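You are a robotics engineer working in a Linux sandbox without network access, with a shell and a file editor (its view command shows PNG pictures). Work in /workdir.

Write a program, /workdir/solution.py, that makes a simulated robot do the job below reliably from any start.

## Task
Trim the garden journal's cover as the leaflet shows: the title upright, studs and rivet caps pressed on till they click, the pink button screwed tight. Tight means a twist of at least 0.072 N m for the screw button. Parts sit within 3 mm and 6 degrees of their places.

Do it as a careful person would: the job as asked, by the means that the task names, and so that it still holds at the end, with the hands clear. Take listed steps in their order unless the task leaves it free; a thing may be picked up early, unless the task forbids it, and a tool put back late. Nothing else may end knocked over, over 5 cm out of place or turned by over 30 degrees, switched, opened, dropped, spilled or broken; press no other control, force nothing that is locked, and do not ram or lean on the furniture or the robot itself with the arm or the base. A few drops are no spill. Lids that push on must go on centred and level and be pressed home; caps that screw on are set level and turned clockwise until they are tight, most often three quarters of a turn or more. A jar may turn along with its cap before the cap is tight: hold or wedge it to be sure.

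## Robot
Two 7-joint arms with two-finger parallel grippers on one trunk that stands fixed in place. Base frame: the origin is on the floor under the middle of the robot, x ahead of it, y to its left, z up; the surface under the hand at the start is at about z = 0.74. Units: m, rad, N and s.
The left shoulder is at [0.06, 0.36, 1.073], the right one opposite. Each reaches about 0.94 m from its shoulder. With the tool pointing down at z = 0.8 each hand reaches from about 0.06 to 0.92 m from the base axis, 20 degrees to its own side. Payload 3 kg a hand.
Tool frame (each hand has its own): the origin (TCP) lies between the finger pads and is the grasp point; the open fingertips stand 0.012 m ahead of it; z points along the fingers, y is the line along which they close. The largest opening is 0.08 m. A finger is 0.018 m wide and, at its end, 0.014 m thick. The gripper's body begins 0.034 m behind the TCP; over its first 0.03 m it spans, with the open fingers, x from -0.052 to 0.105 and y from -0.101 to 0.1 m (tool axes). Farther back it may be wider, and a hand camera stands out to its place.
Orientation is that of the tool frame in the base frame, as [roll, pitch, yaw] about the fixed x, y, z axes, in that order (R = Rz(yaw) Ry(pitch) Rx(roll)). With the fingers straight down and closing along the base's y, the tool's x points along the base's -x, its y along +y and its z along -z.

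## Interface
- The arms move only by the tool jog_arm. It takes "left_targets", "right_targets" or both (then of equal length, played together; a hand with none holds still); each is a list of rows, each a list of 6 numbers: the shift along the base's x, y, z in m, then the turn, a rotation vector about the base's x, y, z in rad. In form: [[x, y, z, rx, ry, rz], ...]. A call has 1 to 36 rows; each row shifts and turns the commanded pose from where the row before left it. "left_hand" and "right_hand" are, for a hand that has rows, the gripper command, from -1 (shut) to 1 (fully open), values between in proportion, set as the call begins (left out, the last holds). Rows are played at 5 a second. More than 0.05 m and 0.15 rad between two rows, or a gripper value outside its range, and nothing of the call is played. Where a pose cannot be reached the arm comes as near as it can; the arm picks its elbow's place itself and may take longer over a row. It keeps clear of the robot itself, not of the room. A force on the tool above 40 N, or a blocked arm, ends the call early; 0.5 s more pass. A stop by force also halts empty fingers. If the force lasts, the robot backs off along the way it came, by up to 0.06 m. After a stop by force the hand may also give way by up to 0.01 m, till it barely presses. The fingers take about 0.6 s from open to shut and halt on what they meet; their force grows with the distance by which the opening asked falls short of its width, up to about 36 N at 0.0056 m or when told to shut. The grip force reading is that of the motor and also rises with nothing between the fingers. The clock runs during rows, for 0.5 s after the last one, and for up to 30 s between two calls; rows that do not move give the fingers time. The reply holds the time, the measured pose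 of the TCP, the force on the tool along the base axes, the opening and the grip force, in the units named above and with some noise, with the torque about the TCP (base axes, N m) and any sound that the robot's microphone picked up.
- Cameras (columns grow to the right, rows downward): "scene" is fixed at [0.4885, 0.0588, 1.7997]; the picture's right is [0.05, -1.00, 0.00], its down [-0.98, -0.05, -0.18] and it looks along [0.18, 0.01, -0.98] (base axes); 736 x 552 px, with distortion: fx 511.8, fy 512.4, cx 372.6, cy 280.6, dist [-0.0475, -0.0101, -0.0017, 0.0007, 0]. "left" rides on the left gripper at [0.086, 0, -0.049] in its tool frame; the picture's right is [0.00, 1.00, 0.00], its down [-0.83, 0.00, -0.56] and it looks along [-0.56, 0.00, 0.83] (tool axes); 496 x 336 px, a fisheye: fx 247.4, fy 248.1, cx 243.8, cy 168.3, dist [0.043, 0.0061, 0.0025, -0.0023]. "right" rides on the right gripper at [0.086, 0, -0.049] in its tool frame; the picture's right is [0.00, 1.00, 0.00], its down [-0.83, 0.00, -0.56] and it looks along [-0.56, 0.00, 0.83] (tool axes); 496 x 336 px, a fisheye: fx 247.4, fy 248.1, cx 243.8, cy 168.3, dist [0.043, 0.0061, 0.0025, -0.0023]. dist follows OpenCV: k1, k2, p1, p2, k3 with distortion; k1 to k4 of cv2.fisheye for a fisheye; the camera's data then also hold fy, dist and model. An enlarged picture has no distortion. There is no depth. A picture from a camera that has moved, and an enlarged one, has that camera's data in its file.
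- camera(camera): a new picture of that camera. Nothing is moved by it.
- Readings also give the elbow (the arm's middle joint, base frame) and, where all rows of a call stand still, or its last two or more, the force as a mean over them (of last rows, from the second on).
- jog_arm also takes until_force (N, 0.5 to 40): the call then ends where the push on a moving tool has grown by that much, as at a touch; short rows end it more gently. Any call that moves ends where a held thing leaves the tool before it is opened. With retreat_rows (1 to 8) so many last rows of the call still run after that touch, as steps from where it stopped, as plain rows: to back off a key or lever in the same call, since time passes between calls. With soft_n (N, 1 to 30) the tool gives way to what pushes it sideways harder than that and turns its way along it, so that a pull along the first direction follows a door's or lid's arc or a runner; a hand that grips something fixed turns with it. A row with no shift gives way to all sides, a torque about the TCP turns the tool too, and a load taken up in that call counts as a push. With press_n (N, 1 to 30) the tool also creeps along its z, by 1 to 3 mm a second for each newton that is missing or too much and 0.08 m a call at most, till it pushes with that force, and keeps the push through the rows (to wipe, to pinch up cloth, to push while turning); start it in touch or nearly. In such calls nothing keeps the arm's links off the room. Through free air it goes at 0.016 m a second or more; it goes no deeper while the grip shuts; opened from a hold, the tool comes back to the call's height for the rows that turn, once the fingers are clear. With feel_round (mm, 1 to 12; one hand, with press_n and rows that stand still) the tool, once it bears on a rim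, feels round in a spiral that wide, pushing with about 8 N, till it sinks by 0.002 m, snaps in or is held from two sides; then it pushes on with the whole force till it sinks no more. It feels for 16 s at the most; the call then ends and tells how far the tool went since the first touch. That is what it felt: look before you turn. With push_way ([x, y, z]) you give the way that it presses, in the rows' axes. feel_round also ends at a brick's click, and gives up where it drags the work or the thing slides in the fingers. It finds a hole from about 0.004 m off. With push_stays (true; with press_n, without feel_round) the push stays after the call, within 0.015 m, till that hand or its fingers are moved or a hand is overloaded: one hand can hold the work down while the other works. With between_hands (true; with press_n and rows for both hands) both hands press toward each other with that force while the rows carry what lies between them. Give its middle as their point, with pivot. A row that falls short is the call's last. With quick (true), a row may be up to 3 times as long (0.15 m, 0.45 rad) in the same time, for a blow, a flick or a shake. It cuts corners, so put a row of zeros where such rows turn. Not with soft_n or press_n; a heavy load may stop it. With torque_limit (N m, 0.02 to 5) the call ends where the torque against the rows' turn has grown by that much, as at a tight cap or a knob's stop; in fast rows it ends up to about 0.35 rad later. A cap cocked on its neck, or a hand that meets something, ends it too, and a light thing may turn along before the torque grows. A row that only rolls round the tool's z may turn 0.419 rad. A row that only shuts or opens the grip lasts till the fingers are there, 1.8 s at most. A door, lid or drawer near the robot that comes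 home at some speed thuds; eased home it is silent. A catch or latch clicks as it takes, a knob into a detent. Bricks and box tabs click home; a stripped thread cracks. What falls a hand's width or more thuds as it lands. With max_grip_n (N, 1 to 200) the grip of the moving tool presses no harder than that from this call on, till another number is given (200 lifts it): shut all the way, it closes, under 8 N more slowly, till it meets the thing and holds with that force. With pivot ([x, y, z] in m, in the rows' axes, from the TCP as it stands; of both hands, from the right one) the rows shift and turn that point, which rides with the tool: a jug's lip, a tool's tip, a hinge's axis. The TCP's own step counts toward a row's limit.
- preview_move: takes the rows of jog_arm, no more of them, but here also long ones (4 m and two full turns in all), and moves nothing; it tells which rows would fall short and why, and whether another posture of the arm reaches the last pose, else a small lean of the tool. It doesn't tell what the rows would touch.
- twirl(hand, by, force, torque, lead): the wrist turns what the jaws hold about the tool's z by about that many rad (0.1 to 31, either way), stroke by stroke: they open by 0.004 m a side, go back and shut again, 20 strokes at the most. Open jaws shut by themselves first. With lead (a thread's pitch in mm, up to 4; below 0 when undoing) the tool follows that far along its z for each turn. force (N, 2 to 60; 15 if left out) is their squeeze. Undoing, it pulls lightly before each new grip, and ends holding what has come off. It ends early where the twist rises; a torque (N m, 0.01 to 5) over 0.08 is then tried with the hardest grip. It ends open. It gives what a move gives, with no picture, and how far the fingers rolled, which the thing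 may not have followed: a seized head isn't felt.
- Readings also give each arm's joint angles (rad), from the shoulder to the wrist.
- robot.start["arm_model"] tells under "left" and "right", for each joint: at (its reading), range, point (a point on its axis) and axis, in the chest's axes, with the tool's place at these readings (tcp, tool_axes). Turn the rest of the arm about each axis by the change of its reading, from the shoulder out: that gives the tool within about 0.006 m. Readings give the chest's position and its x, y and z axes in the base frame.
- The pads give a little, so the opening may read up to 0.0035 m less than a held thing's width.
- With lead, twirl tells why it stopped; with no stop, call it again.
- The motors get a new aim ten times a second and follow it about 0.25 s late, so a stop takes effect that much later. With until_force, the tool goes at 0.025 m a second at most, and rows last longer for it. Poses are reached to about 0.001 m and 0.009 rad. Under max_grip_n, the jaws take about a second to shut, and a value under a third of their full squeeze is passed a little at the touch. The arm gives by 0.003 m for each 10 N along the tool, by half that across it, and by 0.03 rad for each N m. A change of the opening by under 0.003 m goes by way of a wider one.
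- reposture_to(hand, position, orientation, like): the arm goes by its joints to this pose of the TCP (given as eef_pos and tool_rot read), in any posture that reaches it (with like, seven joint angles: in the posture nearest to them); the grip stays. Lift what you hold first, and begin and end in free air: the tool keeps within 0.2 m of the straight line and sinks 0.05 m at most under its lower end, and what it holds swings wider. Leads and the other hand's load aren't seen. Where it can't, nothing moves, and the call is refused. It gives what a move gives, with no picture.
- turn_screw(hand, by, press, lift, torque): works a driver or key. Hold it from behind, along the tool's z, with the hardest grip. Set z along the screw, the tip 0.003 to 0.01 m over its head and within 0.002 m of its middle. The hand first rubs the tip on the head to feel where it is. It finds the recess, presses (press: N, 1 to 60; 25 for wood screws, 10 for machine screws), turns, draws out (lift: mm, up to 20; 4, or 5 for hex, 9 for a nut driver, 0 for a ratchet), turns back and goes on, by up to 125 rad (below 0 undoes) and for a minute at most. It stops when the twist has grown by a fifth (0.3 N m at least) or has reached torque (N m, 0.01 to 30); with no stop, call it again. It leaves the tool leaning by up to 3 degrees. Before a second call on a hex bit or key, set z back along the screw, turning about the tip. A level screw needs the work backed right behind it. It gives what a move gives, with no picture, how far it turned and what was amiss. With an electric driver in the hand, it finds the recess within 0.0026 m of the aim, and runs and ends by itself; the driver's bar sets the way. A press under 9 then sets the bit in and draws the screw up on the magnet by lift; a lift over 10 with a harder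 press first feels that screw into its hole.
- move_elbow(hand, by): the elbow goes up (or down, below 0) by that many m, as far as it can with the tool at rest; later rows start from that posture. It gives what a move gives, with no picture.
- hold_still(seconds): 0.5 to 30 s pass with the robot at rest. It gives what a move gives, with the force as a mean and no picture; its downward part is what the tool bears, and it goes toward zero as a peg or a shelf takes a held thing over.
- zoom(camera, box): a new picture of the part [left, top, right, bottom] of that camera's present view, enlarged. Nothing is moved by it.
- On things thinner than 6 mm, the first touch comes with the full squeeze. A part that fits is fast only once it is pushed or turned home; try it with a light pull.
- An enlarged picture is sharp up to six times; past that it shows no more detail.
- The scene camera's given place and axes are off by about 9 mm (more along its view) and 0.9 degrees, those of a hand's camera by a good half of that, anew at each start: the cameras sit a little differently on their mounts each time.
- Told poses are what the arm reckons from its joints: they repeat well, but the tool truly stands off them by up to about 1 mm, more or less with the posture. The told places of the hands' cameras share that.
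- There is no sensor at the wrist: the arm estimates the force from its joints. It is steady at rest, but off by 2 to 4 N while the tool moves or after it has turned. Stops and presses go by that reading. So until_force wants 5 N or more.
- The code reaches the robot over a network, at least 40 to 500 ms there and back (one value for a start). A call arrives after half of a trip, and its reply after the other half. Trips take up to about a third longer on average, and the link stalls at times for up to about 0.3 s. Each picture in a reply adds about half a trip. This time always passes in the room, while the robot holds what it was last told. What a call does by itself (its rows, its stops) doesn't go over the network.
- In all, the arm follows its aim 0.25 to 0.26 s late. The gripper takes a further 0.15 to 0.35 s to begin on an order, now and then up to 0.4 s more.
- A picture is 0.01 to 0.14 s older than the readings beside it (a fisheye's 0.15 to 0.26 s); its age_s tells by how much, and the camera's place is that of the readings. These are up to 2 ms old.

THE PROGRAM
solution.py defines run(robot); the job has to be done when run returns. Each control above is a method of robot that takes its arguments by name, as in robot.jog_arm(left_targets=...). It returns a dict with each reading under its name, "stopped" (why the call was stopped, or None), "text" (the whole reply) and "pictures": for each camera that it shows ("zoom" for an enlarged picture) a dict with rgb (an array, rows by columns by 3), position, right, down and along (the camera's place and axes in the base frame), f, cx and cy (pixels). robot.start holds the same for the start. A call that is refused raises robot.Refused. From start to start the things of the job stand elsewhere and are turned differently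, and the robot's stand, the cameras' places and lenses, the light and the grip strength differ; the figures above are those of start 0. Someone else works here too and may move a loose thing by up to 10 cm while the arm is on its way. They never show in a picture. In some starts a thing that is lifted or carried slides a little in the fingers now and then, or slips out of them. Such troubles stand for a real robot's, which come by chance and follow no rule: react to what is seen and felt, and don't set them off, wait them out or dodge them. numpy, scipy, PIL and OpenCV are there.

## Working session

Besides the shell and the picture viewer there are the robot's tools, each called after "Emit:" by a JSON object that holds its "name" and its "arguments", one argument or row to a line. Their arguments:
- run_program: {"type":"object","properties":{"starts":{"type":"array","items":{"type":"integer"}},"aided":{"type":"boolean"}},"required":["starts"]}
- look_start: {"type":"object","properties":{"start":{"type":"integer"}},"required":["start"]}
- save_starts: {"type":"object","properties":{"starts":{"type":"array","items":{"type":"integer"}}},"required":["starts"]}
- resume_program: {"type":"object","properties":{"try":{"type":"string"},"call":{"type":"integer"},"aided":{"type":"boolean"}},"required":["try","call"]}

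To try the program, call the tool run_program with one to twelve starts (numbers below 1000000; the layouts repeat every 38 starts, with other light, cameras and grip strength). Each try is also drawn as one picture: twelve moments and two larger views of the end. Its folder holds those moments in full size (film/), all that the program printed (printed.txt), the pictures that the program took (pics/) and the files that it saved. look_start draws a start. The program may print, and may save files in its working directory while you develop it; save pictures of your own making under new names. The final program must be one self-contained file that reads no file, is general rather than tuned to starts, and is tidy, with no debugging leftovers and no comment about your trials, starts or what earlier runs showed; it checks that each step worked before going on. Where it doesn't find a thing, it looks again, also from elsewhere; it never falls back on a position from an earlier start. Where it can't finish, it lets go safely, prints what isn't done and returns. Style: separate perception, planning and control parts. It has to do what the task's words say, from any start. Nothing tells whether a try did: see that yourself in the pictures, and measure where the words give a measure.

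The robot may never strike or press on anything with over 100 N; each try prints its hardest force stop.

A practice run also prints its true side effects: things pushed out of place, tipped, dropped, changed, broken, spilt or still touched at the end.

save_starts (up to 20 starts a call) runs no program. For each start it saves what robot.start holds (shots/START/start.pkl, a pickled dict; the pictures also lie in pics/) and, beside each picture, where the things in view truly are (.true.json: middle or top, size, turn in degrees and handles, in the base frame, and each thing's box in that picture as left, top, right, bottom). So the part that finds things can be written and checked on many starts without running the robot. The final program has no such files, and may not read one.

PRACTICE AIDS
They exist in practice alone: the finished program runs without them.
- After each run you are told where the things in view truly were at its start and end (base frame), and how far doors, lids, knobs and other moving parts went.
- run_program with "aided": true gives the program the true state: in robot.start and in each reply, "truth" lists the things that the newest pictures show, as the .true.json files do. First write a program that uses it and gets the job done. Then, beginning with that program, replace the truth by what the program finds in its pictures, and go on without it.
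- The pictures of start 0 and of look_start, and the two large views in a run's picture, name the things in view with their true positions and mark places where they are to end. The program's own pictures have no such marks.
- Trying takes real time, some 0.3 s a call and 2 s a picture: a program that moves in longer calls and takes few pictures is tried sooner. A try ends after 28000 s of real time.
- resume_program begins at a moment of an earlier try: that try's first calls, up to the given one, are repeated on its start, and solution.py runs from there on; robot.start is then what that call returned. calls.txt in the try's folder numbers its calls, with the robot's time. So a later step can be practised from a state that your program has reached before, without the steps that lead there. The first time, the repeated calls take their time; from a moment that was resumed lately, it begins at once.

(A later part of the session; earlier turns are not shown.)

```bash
        self.load = Thing(kind, held.moved([0, -held.outward(kind.middle)[1], 0]))
        self.scene.forget(part)
        arm.move(arm.tool.moved(14 * MM * UP), stride=4 * MM)

    def let_go(self, opening):
        self.arm.open(opening)
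        self.load = None
        self.arm.move(self.arm.tool.moved(15 * MM * UP), self.above(self.arm.tool), stride=15 * MM)

    def check_load(self):
        """Measure how the part lies in the fingers now."""
        arm, kind = self.arm, self.load.kind
        if not arm.holds(kind):
            raise Setback("the part has left the fingers")
        held = measure_in_hand(self.look_at(Thing(kind, arm.tool @ self.load.pose)), kind, self.load.pose)
        if held is None:
            raise Setback("the part does not lie in the fingers as it should")
        return held

    def set_down(self):
        """Put the held part on a free spot of the table, to be gripped anew."""
        arm, scene, kind = self.arm, self.scene, self.load.kind
        relief = scene.relief()
        plans = (setting_down(arm.reach, kind, self.load.pose, point, relief, scene.journal.yaw - np.pi / 2)
                 for point in free_spots(scene, kind, arm.tool.at)[::4])
        plan = next(filter(None, plans), None)
        if plan is None:
            raise Setback("there is no room to put the part down")
        self.travel(plan.tool)
        arm.move(plan.tool.moved(25 * MM * UP), stride=25 * MM)
        if all(arm.feel_to(plan.tool.at[2], 5 * MM) > 7 * MM for _ in range(2)):
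            scene.note(Thing(STUD, Pose.level([*arm.tool.outward(self.load.middle)[:2], scene.table])))
            raise Setback("something stands where the part was to be put down")
        scene.note(Thing(kind, Pose.level([*arm.tool.outward(self.load.middle)[:2], scene.table],
                                          (arm.tool @ self.load.pose).yaw)))
        self.let_go(plan.opening)

    def line_up(self, place, plan, relief):
        """Bring the held part exactly over its posts. Returns the final plan and the part's pose in the hand."""
        arm, scene = self.arm, self.scene
        self.travel(plan.tool)
        view = arm.look(load=[self.load.corners])
        self.journals[arm] = scene.journal = refine_journal(view, scene.journal, scene.bare_posts, 4 * MM,
                                                            np.array([1.5 * MM, 1.5 * MM, 0.15 * MM, 0.3 * DEG]))[0]
        held = self.load.pose
        for measured in range(5):
            plan = placing(arm.reach, place, held, scene.journal, relief, plan.tool)
            if plan is None:
                raise Setback("the part cannot be fitted as it lies in the fingers")
            lowest = Thing(place.kind, plan.tool @ held).corners[:, 2].min()
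            over = plan.tool.moved((scene.journal.at[2] + place.seat + place.rise + 5 * MM - lowest) * UP)
            shift, rotation = over.at - arm.tool.at, turn_between(arm.tool.axes, over.axes)
            if np.linalg.norm(rotation) > 12 * DEG:
                self.travel(over)
            arm.settle(over)
            if measured and np.linalg.norm(shift) < 2 * MM and np.linalg.norm(rotation) < 2 * DEG:
                return plan, held
            held = self.check_load()
        raise Setback("the part keeps shifting in the fingers")

    def height_over_seat(self, place, held):
        return (self.arm.tool @ held).at[2] - self.scene.journal.at[2] - place.seat

    def thread_on(self, place, plan, held):
        """Lower the held part over its posts, feeling round for them if it catches on their tips."""
        arm = self.arm
        for _ in range(2):
            if arm.feel_to(plan.tool.at[2]) < 1.2 * MM or self.height_over_seat(place, held) < place.rise - 2.5 * MM:
                return
        arm.press(10, feel_round=3)
        if self.height_over_seat(place, self.check_load()) > place.rise - 2 * MM:
            raise Setback("the part does not go onto its post")

    def press_home(self, place, clicks):
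        """Press a cap or stud till it clicks, or else is found fast by a light pull."""
        arm = self.arm
        for force in (PRESS, 1.4 * PRESS):
            arm.press(force)
            if arm.clicks > clicks:
                return
        if arm.feel_to(arm.tool.at[2] + 6 * MM, MM, 6) < 4 * MM:
            raise Setback(f"the {place.kind.name} did not click")

    def screw_tight(self, place):
        arm = self.arm
        for _ in range(7):
            seat = (self.scene.journal @ place.pose).at
            tool = Pose(seat + (FINGERTIP + 3 * MM) * UP, tool_axes(arm.reach.yaw(arm.tool)))
            if flat_distance(arm.tool.at, seat) > 3 * MM or arm.tool.at[2] > tool.at[2] + 5 * MM:
                self.travel(tool, BUTTON.width + 12 * MM)
            arm.settle(tool)
            if arm.twirl(4 * np.pi, TIGHT) and arm.twirl(1.0, TIGHT):
                return self.let_go(BUTTON.width + 12 * MM)
        raise Setback("the button does not come tight")

    def inspect(self, place):
        """Measure the part at a place. Returns it, or None, and whether it sits as it should."""
        kind = place.kind
        expected = Thing(kind, self.scene.journal @ place.pose)
        views, found = [], None
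        for _ in self.close_views(expected, self.arm.reach.yaw(self.arm.tool)):
            views.append(self.look_at(expected))
            found = measure(views, expected, 3 * MM) if len(views) > 1 else None
            if found:
                error = expected.pose.inverse() @ found.pose
                if (np.hypot(*error.at[:2]) < 2.5 * MM and abs(error.at[2]) < 1.5 * MM and error.tilt < 6 * DEG
                        and abs(wrap(error.yaw, kind.symmetry or 1e-6)) < 4.5 * DEG):
                    return found, True
        return found, False

    def fit(self, places):
        """Fit the held part at one of the places if this hand can, else put it down for another grip."""
        arm, scene, kind = self.arm, self.scene, self.load.kind
        reliefs = {place: scene.relief(place=place) for place in places}
        plans = {place: placing(arm.reach, place, self.load.pose, scene.journal, reliefs[place]) for place in places}
        if not any(plans.values()):
            return self.set_down()
        place = min((place for place in places if plans[place]), key=lambda place: plans[place].cost)
        plan, held = self.line_up(place, plans[place], reliefs[place])
        clicks = arm.clicks
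        self.thread_on(place, plan, held)
        if kind in (CAP, STUD):
            self.press_home(place, clicks)
        self.let_go(plan.opening)
        if kind is BUTTON:
            self.screw_tight(place)
        found, sits = self.inspect(place)
        if not sits:
            if found:
                scene.note(found)
            raise Setback("the part does not sit in its place")
        scene.fitted.append(place)

    def fetch_and_fit(self, places):
        """Take one part of the places' kind a step nearer to its place."""
        scene, kind = self.scene, places[0].kind
        if not scene.all_of(kind):
            self.search(kind, self.arm.tool.at)
        for part in sorted(scene.all_of(kind), key=lambda thing: thing.middle[1]):
            options = {arm: best_grip(arm.reach, part, places, scene) for arm in self.arms}
            if any(options.values()):
                break
        else:
            raise Setback("none is found within reach")
        self.use(min((arm for arm in self.arms if options[arm]),
                     key=lambda arm: options[arm].cost + 0.3 * (arm is not self.arm)))
        part = self.examine(part, self.arm.reach.yaw(options[self.arm].tool))
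        grip = part and best_grip(self.arm.reach, part, places, scene)
        if not grip:
            raise Setback("it is not where it was seen")
        self.pick(part, grip)
        self.fit(places)

    def recover(self):
        """After a setback: get the hand clear and empty."""
        arm = self.arm
        arm.jog([STILL] * 3)
        if self.load and arm.opening > 3 * MM:
            self.set_down()
        self.load = None

    def do_stage(self, stage):
        for _ in range(TRIES_PER_PART * len(stage)):
            places = [place for place in stage if place not in self.scene.fitted]
            if not places:
                break
            try:
                if self.load:
                    self.recover()
                self.fetch_and_fit(places)
            except (Setback, self.robot.Refused) as setback:
                print(f"{stage[0].kind.name}: {setback}")
        return all(place in self.scene.fitted for place in stage)

    def run(self):
        self.survey()
        for stage in STAGES:
            if not self.do_stage(stage):
                break
        self.recover()
        self.park()
        missing = [place.name for stage in STAGES for place in stage if place not in self.scene.fitted]
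        print("Not done: " + "; ".join(missing) if missing else "The cover is trimmed.")


def run(robot):
    Job(robot).run()
E
cat > dev/trace.py <<'E'


# ---- dev tracing
import pickle, time, sys, traceback
_T=open('trace.txt','w',buffering=1); _LOG=[]; _ST={'clock':0,'n':0,'truth':[]}
np.set_printoptions(precision=1,suppress=True,linewidth=220)
def _f(x):
    if isinstance(x,Pose): return f"P{x.at*1e3} y{x.yaw/DEG:.1f} t{x.tilt/DEG:.1f}"
    if isinstance(x,Thing): return f"<{x.kind.name.split()[-1]} {_f(x.pose)} s{x.score:.2f}>"
    if isinstance(x,Fit): return f"<fit {_f(x.pose)} s{x.support:.2f} v{x.in_view:.2f}>"
    if isinstance(x,Grip): return f"<grip c{x.cost:.1f} {_f(x.tool)} o{x.opening*1e3:.0f}>"
    if isinstance(x,(Kind,Place)): return x.name
    if isinstance(x,Arm): return x.side
    if isinstance(x,(list,tuple)): return '['+' '.join(filter(None,map(_f,x)))+']'
    if isinstance(x,(bool,np.bool_,str)) or x is None: return str(x)[:90]
    if isinstance(x,(float,int,np.floating)): return f"{x:.4g}"
    return ''
def _say(*a): print(f"{_ST['n']:3d} {_ST['clock']:5.0f}",*a,file=_T)
def _wrap(owner,name,args=False,pre=False):
    get=(lambda:owner[name]) if isinstance(owner,dict) else (lambda:getattr(owner,name)); fn=get()
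    def w(*a,**k):
        if pre: _say('>',name,_f(a))
        r=fn(*a,**k)
        if not pre: _say(' ',name,_f(a) if args else '',k or '','->',_f(r),(f"@{a[0].tool.at*1e3} F{_ST.get(a[0].side)}" if isinstance(a[0],Arm) else ''),_near(r,a))
        return r
    owner.__setitem__(name,w) if isinstance(owner,dict) else setattr(owner,name,w)
def _near(r,a):
    if isinstance(r,Pose) and isinstance(a[0],View) and isinstance(a[1],Kind): r=Thing(a[1],a[0].tool@r)
    if not isinstance(r,Thing): return ''
    c=[t for t in _ST['truth'] if t['name']==r.kind.name]
    if not c: return ''
    m=r.pose.outward(r.kind.middle+[0.0254*(r.kind is KEY),0,0]); t=min(c,key=lambda t:np.linalg.norm(t['centre']-m))
    return f"ERR {(m-t['centre'])*1e3} yaw {wrap(r.pose.yaw-t['yaw']*DEG,r.kind.symmetry or 1e-6)/DEG:.1f} tilt {r.pose.tilt/DEG:.0f}/{t['tilt']}"
class _Robot:
    def __init__(s,r): s.r=r; s.start=r.start; s.Refused=r.Refused; _LOG.append(('start',{},r.start))
    def __getattr__(s,n):
        def call(**k):
            if 'HOOK' in globals(): HOOK(s,n,k)
            r=getattr(s.r,n)(**k); _ST['n']+=1; _ST['clock']=r.get('clock') or _ST['clock']; _ST['truth']=r.get('truth') or _ST['truth']
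            for side in ('left','right'): _ST[side]=r.get(side+'_ft_force',_ST.get(side))
            q=dict(r); q['pictures']={c:{**p,'rgb':cv2.imencode('.png',p['rgb'],[cv2.IMWRITE_PNG_COMPRESSION,1])[1]} for c,p in (r.get('pictures') or {}).items()}
            _LOG.append((n,k,q))
            for l in r['text'].split('\n'):
                if l.startswith(('heard','stopped','fingers rolled','the left tool','the right tool')) or 'reach' in l: _say('      !',l[:130])
            return r
        return call
for _n in ('measure','measure_in_hand','refine_journal','best_grip','calibrate','find_journal'): _wrap(globals(),_n)
for _n in ('search','pick','set_down','line_up','screw_tight','use','examine','rake','scoop','nudge'):
    if hasattr(Job,_n): _wrap(Job,_n,pre=True)
for _n in ('feel_to','press','twirl'): _wrap(Arm,_n,True)
_wrap(Job,'inspect')
_survey=Job.survey
def _s(self):
    _ST['job']=self; _survey(self); _say('things',*map(_f,self.scene.things))
Job.survey=_s
_init=Setback.__init__
def _i(self,*a): _say('SETBACK',*a); Exception.__init__(self,*a)
Setback.__init__=_i
_run=run
def run(robot):
    try: _run(_Robot(robot))
    finally:
        _say('cpu',time.process_time()); pickle.dump(_LOG,open('log.pkl','wb'))
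E
./build.sh dev/trace.py; python3 -c "
import sys; sys.path.insert(0,'dev')
import sol"
cat > dev/t6.py <<'E'
from ld import *
import json,glob
K.update({k.name:k for k in HOLDERS})
def scene_of(s):
    T={}
    for f in glob.glob(f'/workdir/shots/{s}/pics/*.true.json'):
        d=json.load(open(f)); d=d if isinstance(d,list) else d.get('things',d)
        for t in d: T[(t['name'],*t['centre'])]=t
    T=list(T.values()); j=[t for t in T if 'journal' in t['name']][0]['centre']
    sc=Scene(Pose.level([j[0]-.0102,j[1]-.004,.782])); sc.things=[Thing(K[t['name']],tpose(t)@Pose.level([0,0,0],np.pi/2*('board' in t['name']))) for t in T if t['name'] in K]
    return sc
RS=[Reach([.06,.36,1.073]),Reach([.06,-.36,1.073])]
if __name__=='__main__':
  for s in map(int,sys.argv[1:]):
    sc=scene_of(s); out=[]; t0=time.time()
    for stage in STAGES:
        places=list(stage)
        for part in sorted(sc.all_of(stage[0].kind),key=lambda t:t.middle[1]):
            o=[(best_grip(r,part,places,sc),r) for r in RS]; o=[x for x in o if x[0]]; n=part.kind.name.split()[-1][:3]
            p=places[0]
            if not o: out.append(f'{n}:NONE{part.middle[:2]}')
            else:
                g,r=min(o,key=lambda x:x[0].cost); held=g.tool.inverse()@part.pose
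                pl=[(placing(r,p,held,sc.journal,sc.relief(pick=part,place=p)),p) for p in places]; pl=[x for x in pl if x[0]]
                if pl: p=min(pl,key=lambda x:x[0].cost)[1]
                out.append(f"{n}:{'LR'[int(r.side<0)]}{180-g.tool.tilt/DEG:.0f}{'' if pl else '*'}")
            places.remove(p); sc.fitted.append(p); sc.forget(part)
    print(s,*out,round(time.time()-t0))
E
(python3 dev/t6.py 0 1 2 3 4 5 6 7 8 9 > /tmp/a.txt 2>&1 & python3 dev/t6.py 10 11 12 13 14 15 16 17 18 19 > /tmp/b.txt 2>&1; wait; cat /tmp/a.txt /tmp/b.txt)
```

```text
116
222_zoom.png
224_zoom.json
224_zoom.png
/dev/vda        252G  2.3G   79G   3% /
843M	runs
               total        used        free      shared  buff/cache   available
Mem:               3           0           3           0           0           3
0 car:L0 fra:L0* cha:R0 cap:R0 cap:R10 cap:NONE[0.87 0.16] ros:L0 bez:L0 but:R0 stu:R0 stu:R10 stu:L10 stu:L25 8
1 car:L0 fra:L0* cha:L0 cap:R20 cap:L0 cap:L0 ros:L0 bez:L0 but:L0 stu:R0 stu:L0 stu:L0 stu:L15 9
2 car:L0 fra:L0* cha:R0 cap:L0 cap:L0 cap:NONE[0.84 0.1 ] ros:L0 bez:L0 but:R0 stu:R20 stu:R0 stu:L0 stu:L0 10
3 car:L0 fra:L0* cha:R0 cap:R5 cap:L0 cap:R25 ros:L0 bez:L0 but:NONE[0.88 0.04] stu:R5 stu:L0 stu:R0* stu:L15 8
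4 car:L0 fra:L0* cha:R0 cap:R0 cap:L0 cap:L0 ros:L0 bez:L0 but:R0 stu:R0 stu:L0 stu:R15 stu:L0 10
5 car:L0 fra:L0* cha:R5 cap:R0 cap:L10 cap:L0 ros:L0 bez:L0 but:L0 stu:R0 stu:R5 stu:L5 stu:L15 9
6 car:L4 fra:L0* cha:L0 cap:R0* cap:L0 cap:L0 ros:L0 bez:L0 but:L0 stu:R0 stu:L5 stu:L0 stu:L5 8
7 car:L0 fra:L0* cha:L0 cap:L0 cap:R20 cap:L0 ros:L0 bez:L0 but:L0 stu:R0 stu:R0 stu:R25 stu:L0 8
8 car:L0 fra:L0* cha:R0 cap:R0 cap:R0 cap:R0 ros:L0 bez:L0 but:R0 stu:R0 stu:R0 stu:R10 stu:L0 9
9 car:L0 fra:L0* cha:L0 cap:R0 cap:R5 cap:L0 ros:L0 bez:L0 but:R10 stu:R0 stu:R5 stu:L0 stu:L0 8
10 car:L0 fra:L0* cha:L0 cap:R0 cap:L5 cap:R15 ros:L0 bez:L0 but:L0 stu:R0 stu:L0 stu:L10 stu:L0 8
11 car:L0 fra:L0* cha:R0 cap:R0 cap:R0 cap:NONE[0.83 0.04] ros:L0 bez:L0 but:R5 stu:R0 stu:R0 stu:R0 stu:L0 7
12 car:L0 fra:L0* cha:R0 cap:R0 cap:R0 cap:L0 ros:L0 bez:L0 but:R0 stu:R0 stu:R0 stu:R0 stu:NONE[ 0.83 -0.07] 8
13 car:L0 fra:L0* cha:R0 cap:R0 cap:R30 cap:L0 ros:L0 bez:L0 but:R5 stu:R0 stu:L0 stu:L0 stu:L0 11
14 car:L0 fra:L0* cha:L0 cap:R0 cap:R15 cap:L0 ros:L0 bez:L0 but:L0 stu:R0 stu:L0 stu:L0 stu:L0 12
15 car:L0 fra:L0* cha:R5 cap:R0 cap:L0 cap:NONE[ 0.84 -0.01] ros:L0 bez:L0 but:L0 stu:R0 stu:R15 stu:L5 stu:NONE[ 0.89 -0.04] 8
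16 car:L0 fra:L0* cha:R0 cap:R0 cap:R0 cap:L0 ros:L0 bez:L0 but:R0 stu:R0 stu:R0 stu:L0 stu:R5 10
17 car:L0 fra:L0* cha:R5 cap:R0 cap:L0 cap:L10 ros:L0 bez:L0 but:R20 stu:R0 stu:R0 stu:L10 stu:L25 8
18 car:L0 fra:L0* cha:R20* cap:R30 cap:R0 cap:L0 ros:L0 bez:L0 but:R0 stu:R0 stu:R0 stu:L0 stu:R5 11
19 car:L0 fra:L0* cha:R0 cap:R0 cap:L0 cap:L0 ros:L0 bez:L0 but:R0 stu:R0 stu:L0 stu:L0 stu:L0 14
```

```bash
cd /workdir; ls; ls src dev runs; cat build.sh; wc -l src/*
```

```text
build.sh
dev
pics
runs
shots
solution.py
src
start0
v
dev:
base.py
cal.pkl
cal0.pkl
e1.py
e10.py
e2.py
e3.py
e4.py
e5.py
e6.py
e7.py
e8.py
e9.py
geo.py
inks.npy
ld.py
mont.py
s1.py
s10.py
s2.py
s3.py
s4.py
s5.py
s6.py
s7.py
s8.py
s9.py
sol.py
spot.pkl
t1.py
t2.py
t3.py
t4.py
t5.py
t6.py
trace.py

runs:
001_start0
003_start0
004_start0
005_start0
006_start0
007_start0
008_start1
008_start11
008_start15
008_start17
008_start3
008_start6
009_start1
009_start11
009_start13
009_start15
009_start17
009_start18
009_start3
009_start6
010_start14
011_start14
012_start14
013_start128
013_start166
013_start204
013_start242
013_start280
013_start318
013_start356
013_start394
013_start52
013_start90
014_start14

src:
10_model.py
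20_view.py
22_journal.py
24_scene.py
30_plan.py
40_control.py
50_job.py
#!/bin/bash
# usage: build.sh [extra dev files]
cd /workdir; cat src/*.py > dev/sol.py; cat src/*.py "$@" > solution.py
  288 src/10_model.py
  212 src/20_view.py
  158 src/22_journal.py
  279 src/24_scene.py
  241 src/30_plan.py
   98 src/40_control.py
  349 src/50_job.py
 1625 total
```

```bash
cd /workdir; cat src/0* src/10_model.py src/20_view.py 2>/dev/null
```

```text
"""Trim the garden journal's cover as its leaflet shows.

The order is the leaflet's: title card, label frame, key charm, three rivet caps, lace rosette,
copper bezel, screw button, four corner studs. Everything is measured with the two hand cameras,
which are first calibrated on the robot's own fingers and on the journal's posts.

Sections: shapes, perception, planning, control, the job.
"""
from dataclasses import dataclass, field, replace
from functools import cached_property, lru_cache
from itertools import islice, product

import cv2
import numpy as np
from scipy import ndimage
from scipy.optimize import least_squares
from scipy.spatial.transform import Rotation

# ======================================================================================
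# Shapes: frames, and the dimensions of the parts, the journal and the gripper
# ======================================================================================

MM = 1e-3
DEG = np.pi / 180
UP = np.array([0.0, 0.0, 1.0])


def turn(vector):
    """The rotation matrix of a rotation vector."""
    return Rotation.from_rotvec(vector).as_matrix()


def turn_between(first, second):
    """The rotation vector, in the outer frame, that takes one orientation to another."""
    return Rotation.from_matrix(second @ first.T).as_rotvec()


def wrap(angle, period=2 * np.pi):
    return (angle + period / 2) % period - period / 2


def unit(vectors):
    return vectors / np.maximum(np.linalg.norm(vectors, axis=-1, keepdims=True), 1e-12)


def flat_distance(a, b):
    return float(np.hypot(a[0] - b[0], a[1] - b[1]))


@dataclass(frozen=True, eq=False)
class Pose:
    """A frame: its origin and its axes (columns) in an outer frame."""
    at: np.ndarray
    axes: np.ndarray

    @staticmethod
    def level(at, yaw=0.0):
        return Pose(np.array(at, float), turn(yaw * UP))

    def __matmul__(self, inner):
        return Pose(self.outward(inner.at), self.axes @ inner.axes)

    def inverse(self):
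        return Pose(-self.at @ self.axes, self.axes.T)

    def outward(self, points):
        return np.asarray(points) @ self.axes.T + self.at

    def inward(self, points):
        return (np.asarray(points) - self.at) @ self.axes

    def moved(self, shift, rotation=None):
        """Shifted, and turned about its own origin, both along the outer axes."""
        return Pose(self.at + shift, self.axes if rotation is None else turn(rotation) @ self.axes)

    @property
    def yaw(self):
        return float(np.arctan2(self.axes[1, 0], self.axes[0, 0]))

    @property
    def tilt(self):
        return float(np.arccos(np.clip(self.axes[2, 2], -1, 1)))


def circle(radius, x=0.0, y=0.0, corners=36):
    angles = np.linspace(0, 2 * np.pi, corners, endpoint=False)
    return np.c_[x + radius * np.cos(angles), y + radius * np.sin(angles)]


def rectangle(length, width):
    return np.array([[1, -1], [1, 1], [-1, 1], [-1, -1]]) * [length / 2, width / 2]


def lifted(points, z):
    return np.c_[points, np.broadcast_to(z, len(points))]


def walk_round(corners, count, lengths=None):
    """Evenly spaced points on a closed polygon, and the direction of the side at each."""
    sides = np.roll(corners, -1, axis=0) - corners
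    if lengths is None:
        lengths = np.linalg.norm(sides, axis=1)
    ends = np.cumsum(lengths)
    along = (np.arange(count) + 0.5) / count * ends[-1]
    side = np.searchsorted(ends, along)
    share = 1 - (ends[side] - along) / lengths[side]
    return corners[side] + share[:, None] * sides[side], unit(sides[side])


def box_corners(xs, ys, zs):
    return np.array([(x, y, z) for x in xs for y in ys for z in zs], float)


class Knob:
    """A convex solid of revolution, given as (radius, height) pairs in mm from the foot up."""

    def __init__(self, profile):
        self.corners = np.concatenate([lifted(circle(r, corners=48), z) for r, z in profile]) * MM
        self.radius, self.height = np.max(profile, axis=0) * MM
        self.loops = [circle(self.radius)]
        self.face_height = self.height / 2

    def edges(self, eye):
        """Points and directions of the silhouette, seen from `eye` in the shape's frame."""
        rays = self.corners - eye
        ahead = unit(rays.mean(axis=0))
        across = unit(np.cross(ahead, np.eye(3)[np.abs(ahead).argmin()]))
        seen = rays @ np.c_[across, np.cross(ahead, across)] / (rays @ ahead)[:, None]
        hull = cv2.convexHull((1000 * seen).astype(np.float32), returnPoints=False).ravel()
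        lengths = np.linalg.norm(np.roll(seen[hull], -1, axis=0) - seen[hull], axis=1)
        return walk_round(self.corners[hull], 90, lengths)


class Plate:
    """A flat part, given in mm by its outline, its cut-outs (all anticlockwise) and its thickness."""

    def __init__(self, outline, cutouts, thickness):
        self.loops = [np.array(outline) * MM] + [loop[::-1] * MM for loop in cutouts]
        counts = [np.clip(cv2.arcLength(loop.astype(np.float32), True) / (1.8 * MM), 8, 150) for loop in self.loops]
        samples = [walk_round(loop, int(count)) for loop, count in zip(self.loops, counts)]
        self.rim = np.concatenate([points for points, _ in samples])
        self.directions = lifted(np.concatenate([ways for _, ways in samples]), 0)
        self.outer = np.arange(len(self.rim)) < len(samples[0][0])
        self.height = self.face_height = thickness * MM
        self.radius = float(np.linalg.norm(self.rim, axis=1).max())
        self.corners = np.concatenate([lifted(self.loops[0], z) for z in (0, self.height)])

    def edges(self, eye):
        """The edges of the face that is turned to `eye`, and those of the other face that show."""
        near, far = (self.height, 0.0) if eye[2] > self.height / 2 else (0.0, self.height)
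        outwards = self.directions[:, [1, 0]] * [1, -1]
        shows = self.outer & (np.sum(outwards * (eye[:2] - self.rim), axis=1) > 0.15 * np.linalg.norm(eye))
        return (np.concatenate([lifted(self.rim, near), lifted(self.rim[shows], far)]),
                np.concatenate([self.directions, self.directions[shows]]))


def key_outline():
    bow = [(10.4 * np.cos(a), 10.4 * np.sin(a)) for a in np.linspace(14 * DEG, 346 * DEG, 32)]
    side = [(46, 2.3), (46, 9), (50, 9), (50, 2.3), (53, 2.3), (53, 9), (57, 9), (57, 2.3), (61.8, 2.3)]
    return bow + [(x, -y) for x, y in side] + side[::-1]


def rosette_outline():
    angles = np.linspace(0, 2 * np.pi, 96, endpoint=False)
    return circle(23.5 + 3.5 * np.abs(np.cos(6 * angles)), corners=96)


@dataclass(frozen=True, eq=False)
class Kind:
    """A kind of thing. Its frame lies in its underside, where it is gripped, with x along its length."""
    name: str
    shape: object
    width: float              # between the fingers
    colour: tuple             # as View.colour gives it
    symmetry: float = 0.0     # the turn that leaves it the same; 0 for any turn
    holes: tuple = (0.0,)     # the places of its holes along x

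    @property
    def is_knob(self):
        return isinstance(self.shape, Knob)

    @property
    def middle(self):
        return UP * self.shape.height / 2


HOLE = 2.6
LABEL_HOLES = [circle(HOLE, x) for x in (-35, 35)]
LACE_HOLES = [circle(1.75, *at) for at in circle(21.2, corners=12)]
WOOD = (-0.05, 0.36, 0.66)
PAPER = (0.4, 0.18, 0.27)
CARD = Kind("title card", Plate(rectangle(84.2, 28.1), LABEL_HOLES, 2.8),
            28 * MM, (0.45, 0.21, 0.39), 360 * DEG, (-35 * MM, 35 * MM))
FRAME = Kind("label frame", Plate(rectangle(88, 31.8), LABEL_HOLES + [rectangle(54, 19.8)], 3.7),
             32 * MM, (-0.25, 0.41, 1.08), 180 * DEG, (-35 * MM, 35 * MM))
KEY = Kind("key charm", Plate(key_outline(), [circle(HOLE)], 5), 21 * MM, (0.25, 0.19, 0.31), 360 * DEG)
ROSETTE = Kind("lace rosette", Plate(rosette_outline(), [circle(HOLE)] + LACE_HOLES, 4),
               54 * MM, (0.4, 0.25, 0.5), 30 * DEG)
BEZEL = Kind("copper bezel", Plate(circle(16.6), [circle(HOLE)], 5.9), 34 * MM, (-0.4, 0.7, 0.95))
CAP = Kind("rivet cap", Knob([(6, 0), (6, 7.8), (5.2, 9.3), (3.3, 10.5), (0, 11)]), 12 * MM, (-1.35, 0.23, 0.31))
STUD = Kind("corner stud", Knob([(10.1, 0), (10.1, 8), (8.8, 10.1), (5.6, 11.4), (0, 12)]),
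            20.5 * MM, (-0.3, 0.38, 1.06))
BUTTON = Kind("screw button", Knob([(10.9, 0), (11.9, 1), (11.9, 10.4), (10.4, 13), (6.5, 15.1), (0, 16)]),
              24 * MM, (0.2, 0.58, 0.33))
BOARD = Kind("peg board", Plate(rectangle(205, 160), [], 8), 160 * MM, WOOD, 180 * DEG)
REST = Kind("charm rest", Plate(rectangle(90, 36), [], 8), 36 * MM, WOOD, 180 * DEG)
HOLDERS = (BOARD, REST)
PLATES = (CARD, FRAME, KEY, ROSETTE, BEZEL)
KNOBS = (CAP, STUD, BUTTON)
PEG_SHOULDER = 17 * MM                           # the holders carry their plates this high
PEG_TOP = 22 * MM

# The journal's frame lies at the foot of the screw post, x toward its head and y toward its spine.
POSTS = {  # x, y, radius and height in mm
    "screw": (0, 0, 2, 17.5),
    "label, spine side": (59.3, 35, 2, 12.5),
    "label, open side": (59.3, -35, 2, 12.5),
    "key": (-53, 24, 2, 10),
    "upper key guide": (-48.3, -6, 1.5, 7),
    "lower key guide": (-57.7, -6, 1.5, 7),
    "head, spine side": (94.4, 54, 2, 4),
    "head, open side": (94.4, -54, 2, 4),
    "foot, spine side": (-74, 54, 2, 4),
    "foot, open side": (-74, -54, 2, 4),
}
COVER_HEIGHT = 42 * MM                           # above the table
COVER_MIDDLE = np.array([10.2, 4, 0]) * MM
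COVER_SIZE = np.array([208, 152]) * MM
TABLE_GUESS = 0.74

FINGERTIP = 12 * MM                              # ahead of the TCP
FULL_OPENING = 80 * MM


def post_foot(name):
    return np.array([*POSTS[name][:2], 0]) * MM


def post_shape(name):
    radius, height = POSTS[name][2:]
    return Knob([(radius, 0), (radius, height - 1.5), (0.6 * radius, height)])


POST_SHAPES = {name: post_shape(name) for name in POSTS}


@dataclass(frozen=True, eq=False)
class Place:
    """Where a part belongs on the cover."""
    kind: Kind
    posts: tuple
    seat: float = 0.0         # the height of the part's underside above the cover

    @property
    def name(self):
        return f"{self.kind.name} ({' and '.join(self.posts)})"

    @property
    def pose(self):
        """In the journal's frame: the title reads upright and the key points away from the spine."""
        return Pose.level(np.mean([post_foot(name) for name in self.posts], axis=0) + self.seat * UP, -90 * DEG)

    @property
    def rise(self):
        """How far the post stands above the seat."""
        return POST_SHAPES[self.posts[0]].height - self.seat


LABEL_POSTS = ("label, spine side", "label, open side")
CORNER_POSTS = ("head, spine side", "head, open side", "foot, spine side", "foot, open side")
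STAGES = (  # in the leaflet's order; within a stage the order is free
    [Place(CARD, LABEL_POSTS)],
    [Place(FRAME, LABEL_POSTS, 3 * MM)],
    [Place(KEY, ("key",))],
    [Place(CAP, (name,), 7 * MM) for name in LABEL_POSTS] + [Place(CAP, ("key",), 5 * MM)],
    [Place(ROSETTE, ("screw",))],
    [Place(BEZEL, ("screw",), 4 * MM)],
    [Place(BUTTON, ("screw",), 10 * MM)],
    [Place(STUD, (name,)) for name in CORNER_POSTS],
)


def finger_pieces(opening):
    """Convex pieces of both fingers, as corners in the tool frame."""
    pad = box_corners((-9, 9), (-1, 14.5), (-5.3, 12))
    shank = np.r_[box_corners((-9, 9), (8, 16), (-5,)), box_corners((-10.5, 10.5), (18, 26), (-22,))]
    root = box_corners((-10.5, 10.5), (10, 26), (-22, -36))
    return [(piece * MM + [0, opening / 2, 0]) * [1, side, 1] for piece in (pad, shank, root) for side in (1, -1)]


# ======================================================================================
# Perception
# ======================================================================================

def sample(image, pixels):
    """The image's values at sub-pixel places; 0 outside it."""
    places = np.nan_to_num(pixels).reshape(-1, 2).astype(np.float32)
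    padded = np.concatenate([places, np.zeros((-len(places) % 512 or 512, 2), np.float32)])
    values = cv2.remap(image, padded.reshape(-1, 512, 2), None, cv2.INTER_LINEAR)
    return values.reshape(len(padded), -1)[:len(places)].reshape(pixels.shape[:-1] + image.shape[2:])


def blur(image, sigma):
    return cv2.GaussianBlur(image, (0, 0), sigma)


def tones_of(rgb):
    """Logarithmic lightness, red against green, and yellow against blue."""
    red, green, blue = np.moveaxis(np.log(rgb.astype(np.float32) + 8), -1, 0)
    return np.stack([(red + green + blue) / 3, red - green, (red + green) / 2 - blue], axis=-1)


class Camera:
    """A hand's camera: its lens, its place on the tool and how the table looks to it."""

    def __init__(self, picture, tool):
        self.lens = picture
        axes = Rotation.from_matrix(np.c_[picture["right"], picture["down"], picture["along"]]).as_matrix()
        self.given_mount = self.mount = tool.inverse() @ Pose(np.array(picture["position"]), axes)
        self.table_tones = np.zeros(3, np.float32)

    def box_round(self, point, half):
        """The square of the fisheye picture round a point of the tool frame, for an enlargement."""
        ray = self.mount.inward(point)
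        angle = np.arctan2(np.hypot(*ray[:2]), ray[2])
        bent = angle * (1 + sum(k * angle ** (2 * i + 2) for i, k in enumerate(self.lens["dist"])))
        middle = unit(ray[:2]) * bent * [self.lens["f"], self.lens["fy"]] + [self.lens["cx"], self.lens["cy"]]
        size = np.array(self.lens["rgb"].shape[1::-1])
        half = min(int(half * self.lens["f"]), size.min() // 2)
        middle = np.clip(middle, half, size - half).astype(int)
        return [int(v) for v in (*(middle - half), *(middle + half))]


class View:
    """An enlarged picture of a hand's camera, with the tool's pose and opening at that time."""

    def __init__(self, picture, camera, tool, opening, load=()):
        self.rgb = picture["rgb"]
        self.focal = picture["f"]
        self.centre = np.array([picture["cx"], picture["cy"]])
        self.camera, self.tool, self.opening, self.load = camera, tool, opening, load
        self._clear, self._slopes = {}, {}

    @property
    def pose(self):
        return self.tool @ self.camera.mount

    def project(self, points, pose=None):
        local = (pose or self.pose).inward(points)
        return local[..., :2] / np.maximum(local[..., 2:], 5 * MM) * self.focal + self.centre

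    def on_plane(self, pixels, z):
        """Where the rays of these pixels meet the level plane at height z."""
        pose = self.pose
        rays = lifted((np.atleast_2d(pixels) - self.centre) / self.focal, 1) @ pose.axes.T
        return pose.at + rays * (z - pose.at[2]) / np.minimum(rays[:, 2:], -1e-3)

    def scale_at(self, point):
        """Pixels per metre at a point."""
        return self.focal / max(self.pose.inward(point)[2], 0.02)

    @cached_property
    def tones(self):
        return tones_of(self.rgb)

    @property
    def colour(self):
        """The tones relative to the table's, which takes out the camera's colour cast."""
        return blur(self.tones, 0.8) - self.camera.table_tones

    @property
    def clear(self):
        """1 where the picture shows the room, 0 where the hand or its load is in the way."""
        if self.camera.mount not in self._clear:
            hidden = np.zeros(self.rgb.shape[:2], np.uint8)
            body = box_corners((-28, 28), (-102, 102), (-33, -60)) * MM
            for piece in [*finger_pieces(self.opening), body, *self.load]:
                corners = self.project(piece, self.camera.mount)
                cv2.fillConvexPoly(hidden, cv2.convexHull(np.round(corners).astype(np.int32)), 1)
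            hidden[[0, -1]] = hidden[:, [0, -1]] = 1
            margin = 2 * int(1.5 + self.focal / 250) + 1
            self._clear = {self.camera.mount: 1 - cv2.dilate(hidden, np.ones((margin, margin))).astype(np.float32)}
        return self._clear[self.camera.mount]

    def shows(self, points):
        return sample(self.clear, self.project(points)) > 0.99

    def slopes(self, sigma):
        """How the tones change to the right and downward, scaled to the height of a step."""
        sigma = round(sigma, 1)
        if sigma not in self._slopes:
            smooth = blur(self.tones * np.float32([0.7, 1.6, 1.2]), sigma) * np.float32(2.5 * np.hypot(sigma, 1.0))
            self._slopes = {sigma: [cv2.Sobel(smooth, cv2.CV_32F, dx, 1 - dx, scale=1 / 8) for dx in (1, 0)]}
        return self._slopes[sigma]

    def trace(self, points, directions, pose=None):
        """The pixels of points on edges, and the edges' normals in the picture."""
        pixels = self.project(points, pose)
        along = unit(self.project(points + 0.1 * MM * directions, pose) - pixels)
        return pixels, along[..., ::-1] * [1, -1]


def edge_strength(slopes, pixels, normals):
    """The step in tone across an edge, less any step along it."""
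    right, down = (sample(slope, pixels) for slope in slopes)
    nx, ny = normals[..., :1].astype(np.float32), normals[..., 1:].astype(np.float32)
    across = np.linalg.norm(right * nx + down * ny, axis=-1)
    return np.maximum(across - np.linalg.norm(down * nx - right * ny, axis=-1), 0)


def nearest_edges(slopes, pixels, normals, reach):
    """For each pixel, how far along its normal the likeliest edge lies, and that edge's strength."""
    offsets = np.linspace(-reach, reach, 2 * int(min(2 * reach, 20)) + 1)
    strength = edge_strength(slopes, pixels[:, None] + offsets[:, None] * normals[:, None], normals[:, None])
    before, here, after = strength[:, :-2], strength[:, 1:-1], strength[:, 2:]
    peaks = np.where((here > before) & (here >= after), here, 0)
    best = np.argmax(np.sqrt(peaks) * np.exp(-(offsets[1:-1] / reach) ** 2), axis=1)
    before, here, after, peak = (v[np.arange(len(best)), best] for v in (before, here, after, peaks))
    fraction = np.clip(0.5 * (after - before) / np.maximum(2 * here - before - after, 1e-6), -0.5, 0.5)
    return offsets[best + 1] + fraction * (offsets[1] - offsets[0]), peak


# ---------------------------------------------------------------- fitting a shape's edges

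FAINT_EDGE = 0.05


@dataclass
class Fit:
    pose: Pose
    support: float      # the share of the edges in view that lie on an edge of the picture
    in_view: float      # the share of the edges that are in view


def world_edges(view, shape, pose):
    points, directions = shape.edges(pose.inward(view.pose.at))
    return pose.outward(points), directions @ pose.axes.T


def edge_scores(view, shape, poses, shifts, blur_by):
    """How well each pose, moved by each shift, lays the shape's edges on those of the picture."""
    slopes = view.slopes(max(0.8, blur_by * view.scale_at(poses[0].at + shifts.mean(axis=0))))
    scores = []
    for pose in poses:
        points, directions = world_edges(view, shape, pose.moved(shifts.mean(axis=0)))
        some = slice(None, None, max(1, len(points) // 60))
        _, normals = view.trace(points[some], directions[some])
        pixels = view.project(points[some] + (shifts - shifts.mean(axis=0))[:, None])
        strength, clear = edge_strength(slopes, pixels, normals), sample(view.clear, pixels)
        scores.append(np.sum(clear * strength / (strength + 0.15), axis=1)
                      / np.maximum(clear.sum(axis=1), 0.25 * clear.shape[1]))
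    return np.array(scores)


def grid(reach, step, first=(1, 0, 0), second=(0, 1, 0)):
    """Shifts on a square grid in the plane of two directions."""
    ticks = np.arange(-round(reach / step), round(reach / step) + 1) * step
    return np.array([a * np.array(first) + b * np.array(second) for a in ticks for b in ticks])


def best_start(view, shape, poses, shifts, blur_by):
    scores = edge_scores(view, shape, poses, shifts, blur_by)
    which, shift = np.unravel_index(scores.argmax(), scores.shape)
    return poses[which].moved(shifts[shift])


def fit_edges(views, shape, start, freedom, reach=1.5 * MM, expected=None, axes=np.eye(3)):
    """Refine a shape's pose on the edges of one or more views.

    `freedom` holds the standard deviations of three shifts and three turns along `axes`,
    from the `expected` pose (the start, unless it is given).
    """
    pose, expected = start, expected or start
    stiffness = 1 / np.maximum(freedom, 1e-6) ** 2
    nudges = np.kron(np.diag([0.1 * MM, 0.002]), axes.T)
    for window, rounds in ((reach, 3), (max(reach / 2.5, 0.5 * MM), 3), (0.4 * MM, 2)):
        scales = [view.scale_at(pose.at) for view in views]
        slopes = [view.slopes(max(0.8, 0.25 * window * scale)) for view, scale in zip(views, scales)]
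        for _ in range(rounds):
            drift = np.r_[(pose.at - expected.at) @ axes, turn_between(expected.axes, pose.axes) @ axes]
            normal, pull = np.diag(stiffness), -stiffness * drift
            on_edge, shown = [], []
            for view, scale, slope in zip(views, scales, slopes):
                points, directions = world_edges(view, shape, pose)
                pixels, normals = view.trace(points, directions)
                span = max(2.0, window * scale)
                gaps, strength = nearest_edges(slope, pixels, normals, span)
                clear = sample(view.clear, pixels) > 0.99
                found = clear & (sample(view.clear, pixels + gaps[:, None] * normals) > 0.5) & (strength > FAINT_EDGE)
                weights = found * strength / (strength + 0.15) / ((0.35 * span) ** 2 + gaps ** 2) / 4
                local = pose.inward(points)
                rates = np.stack([np.sum((view.project(pose.moved(n[:3], n[3:]).outward(local)) - pixels) * normals,
                                         axis=1) / np.linalg.norm(n) for n in nudges], axis=1)
                normal = normal + rates.T @ (weights[:, None] * rates)
                pull = pull + rates.T @ (weights * gaps)
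                on_edge.extend(found & (np.abs(gaps) < max(1.0, 0.25 * MM * scale)))
                shown.extend(clear)
            step = np.linalg.solve(normal, pull)
            pose = pose.moved(axes @ step[:3], axes @ step[3:])
    return Fit(pose, sum(on_edge) / max(sum(shown), 8), float(np.mean(shown)))
```

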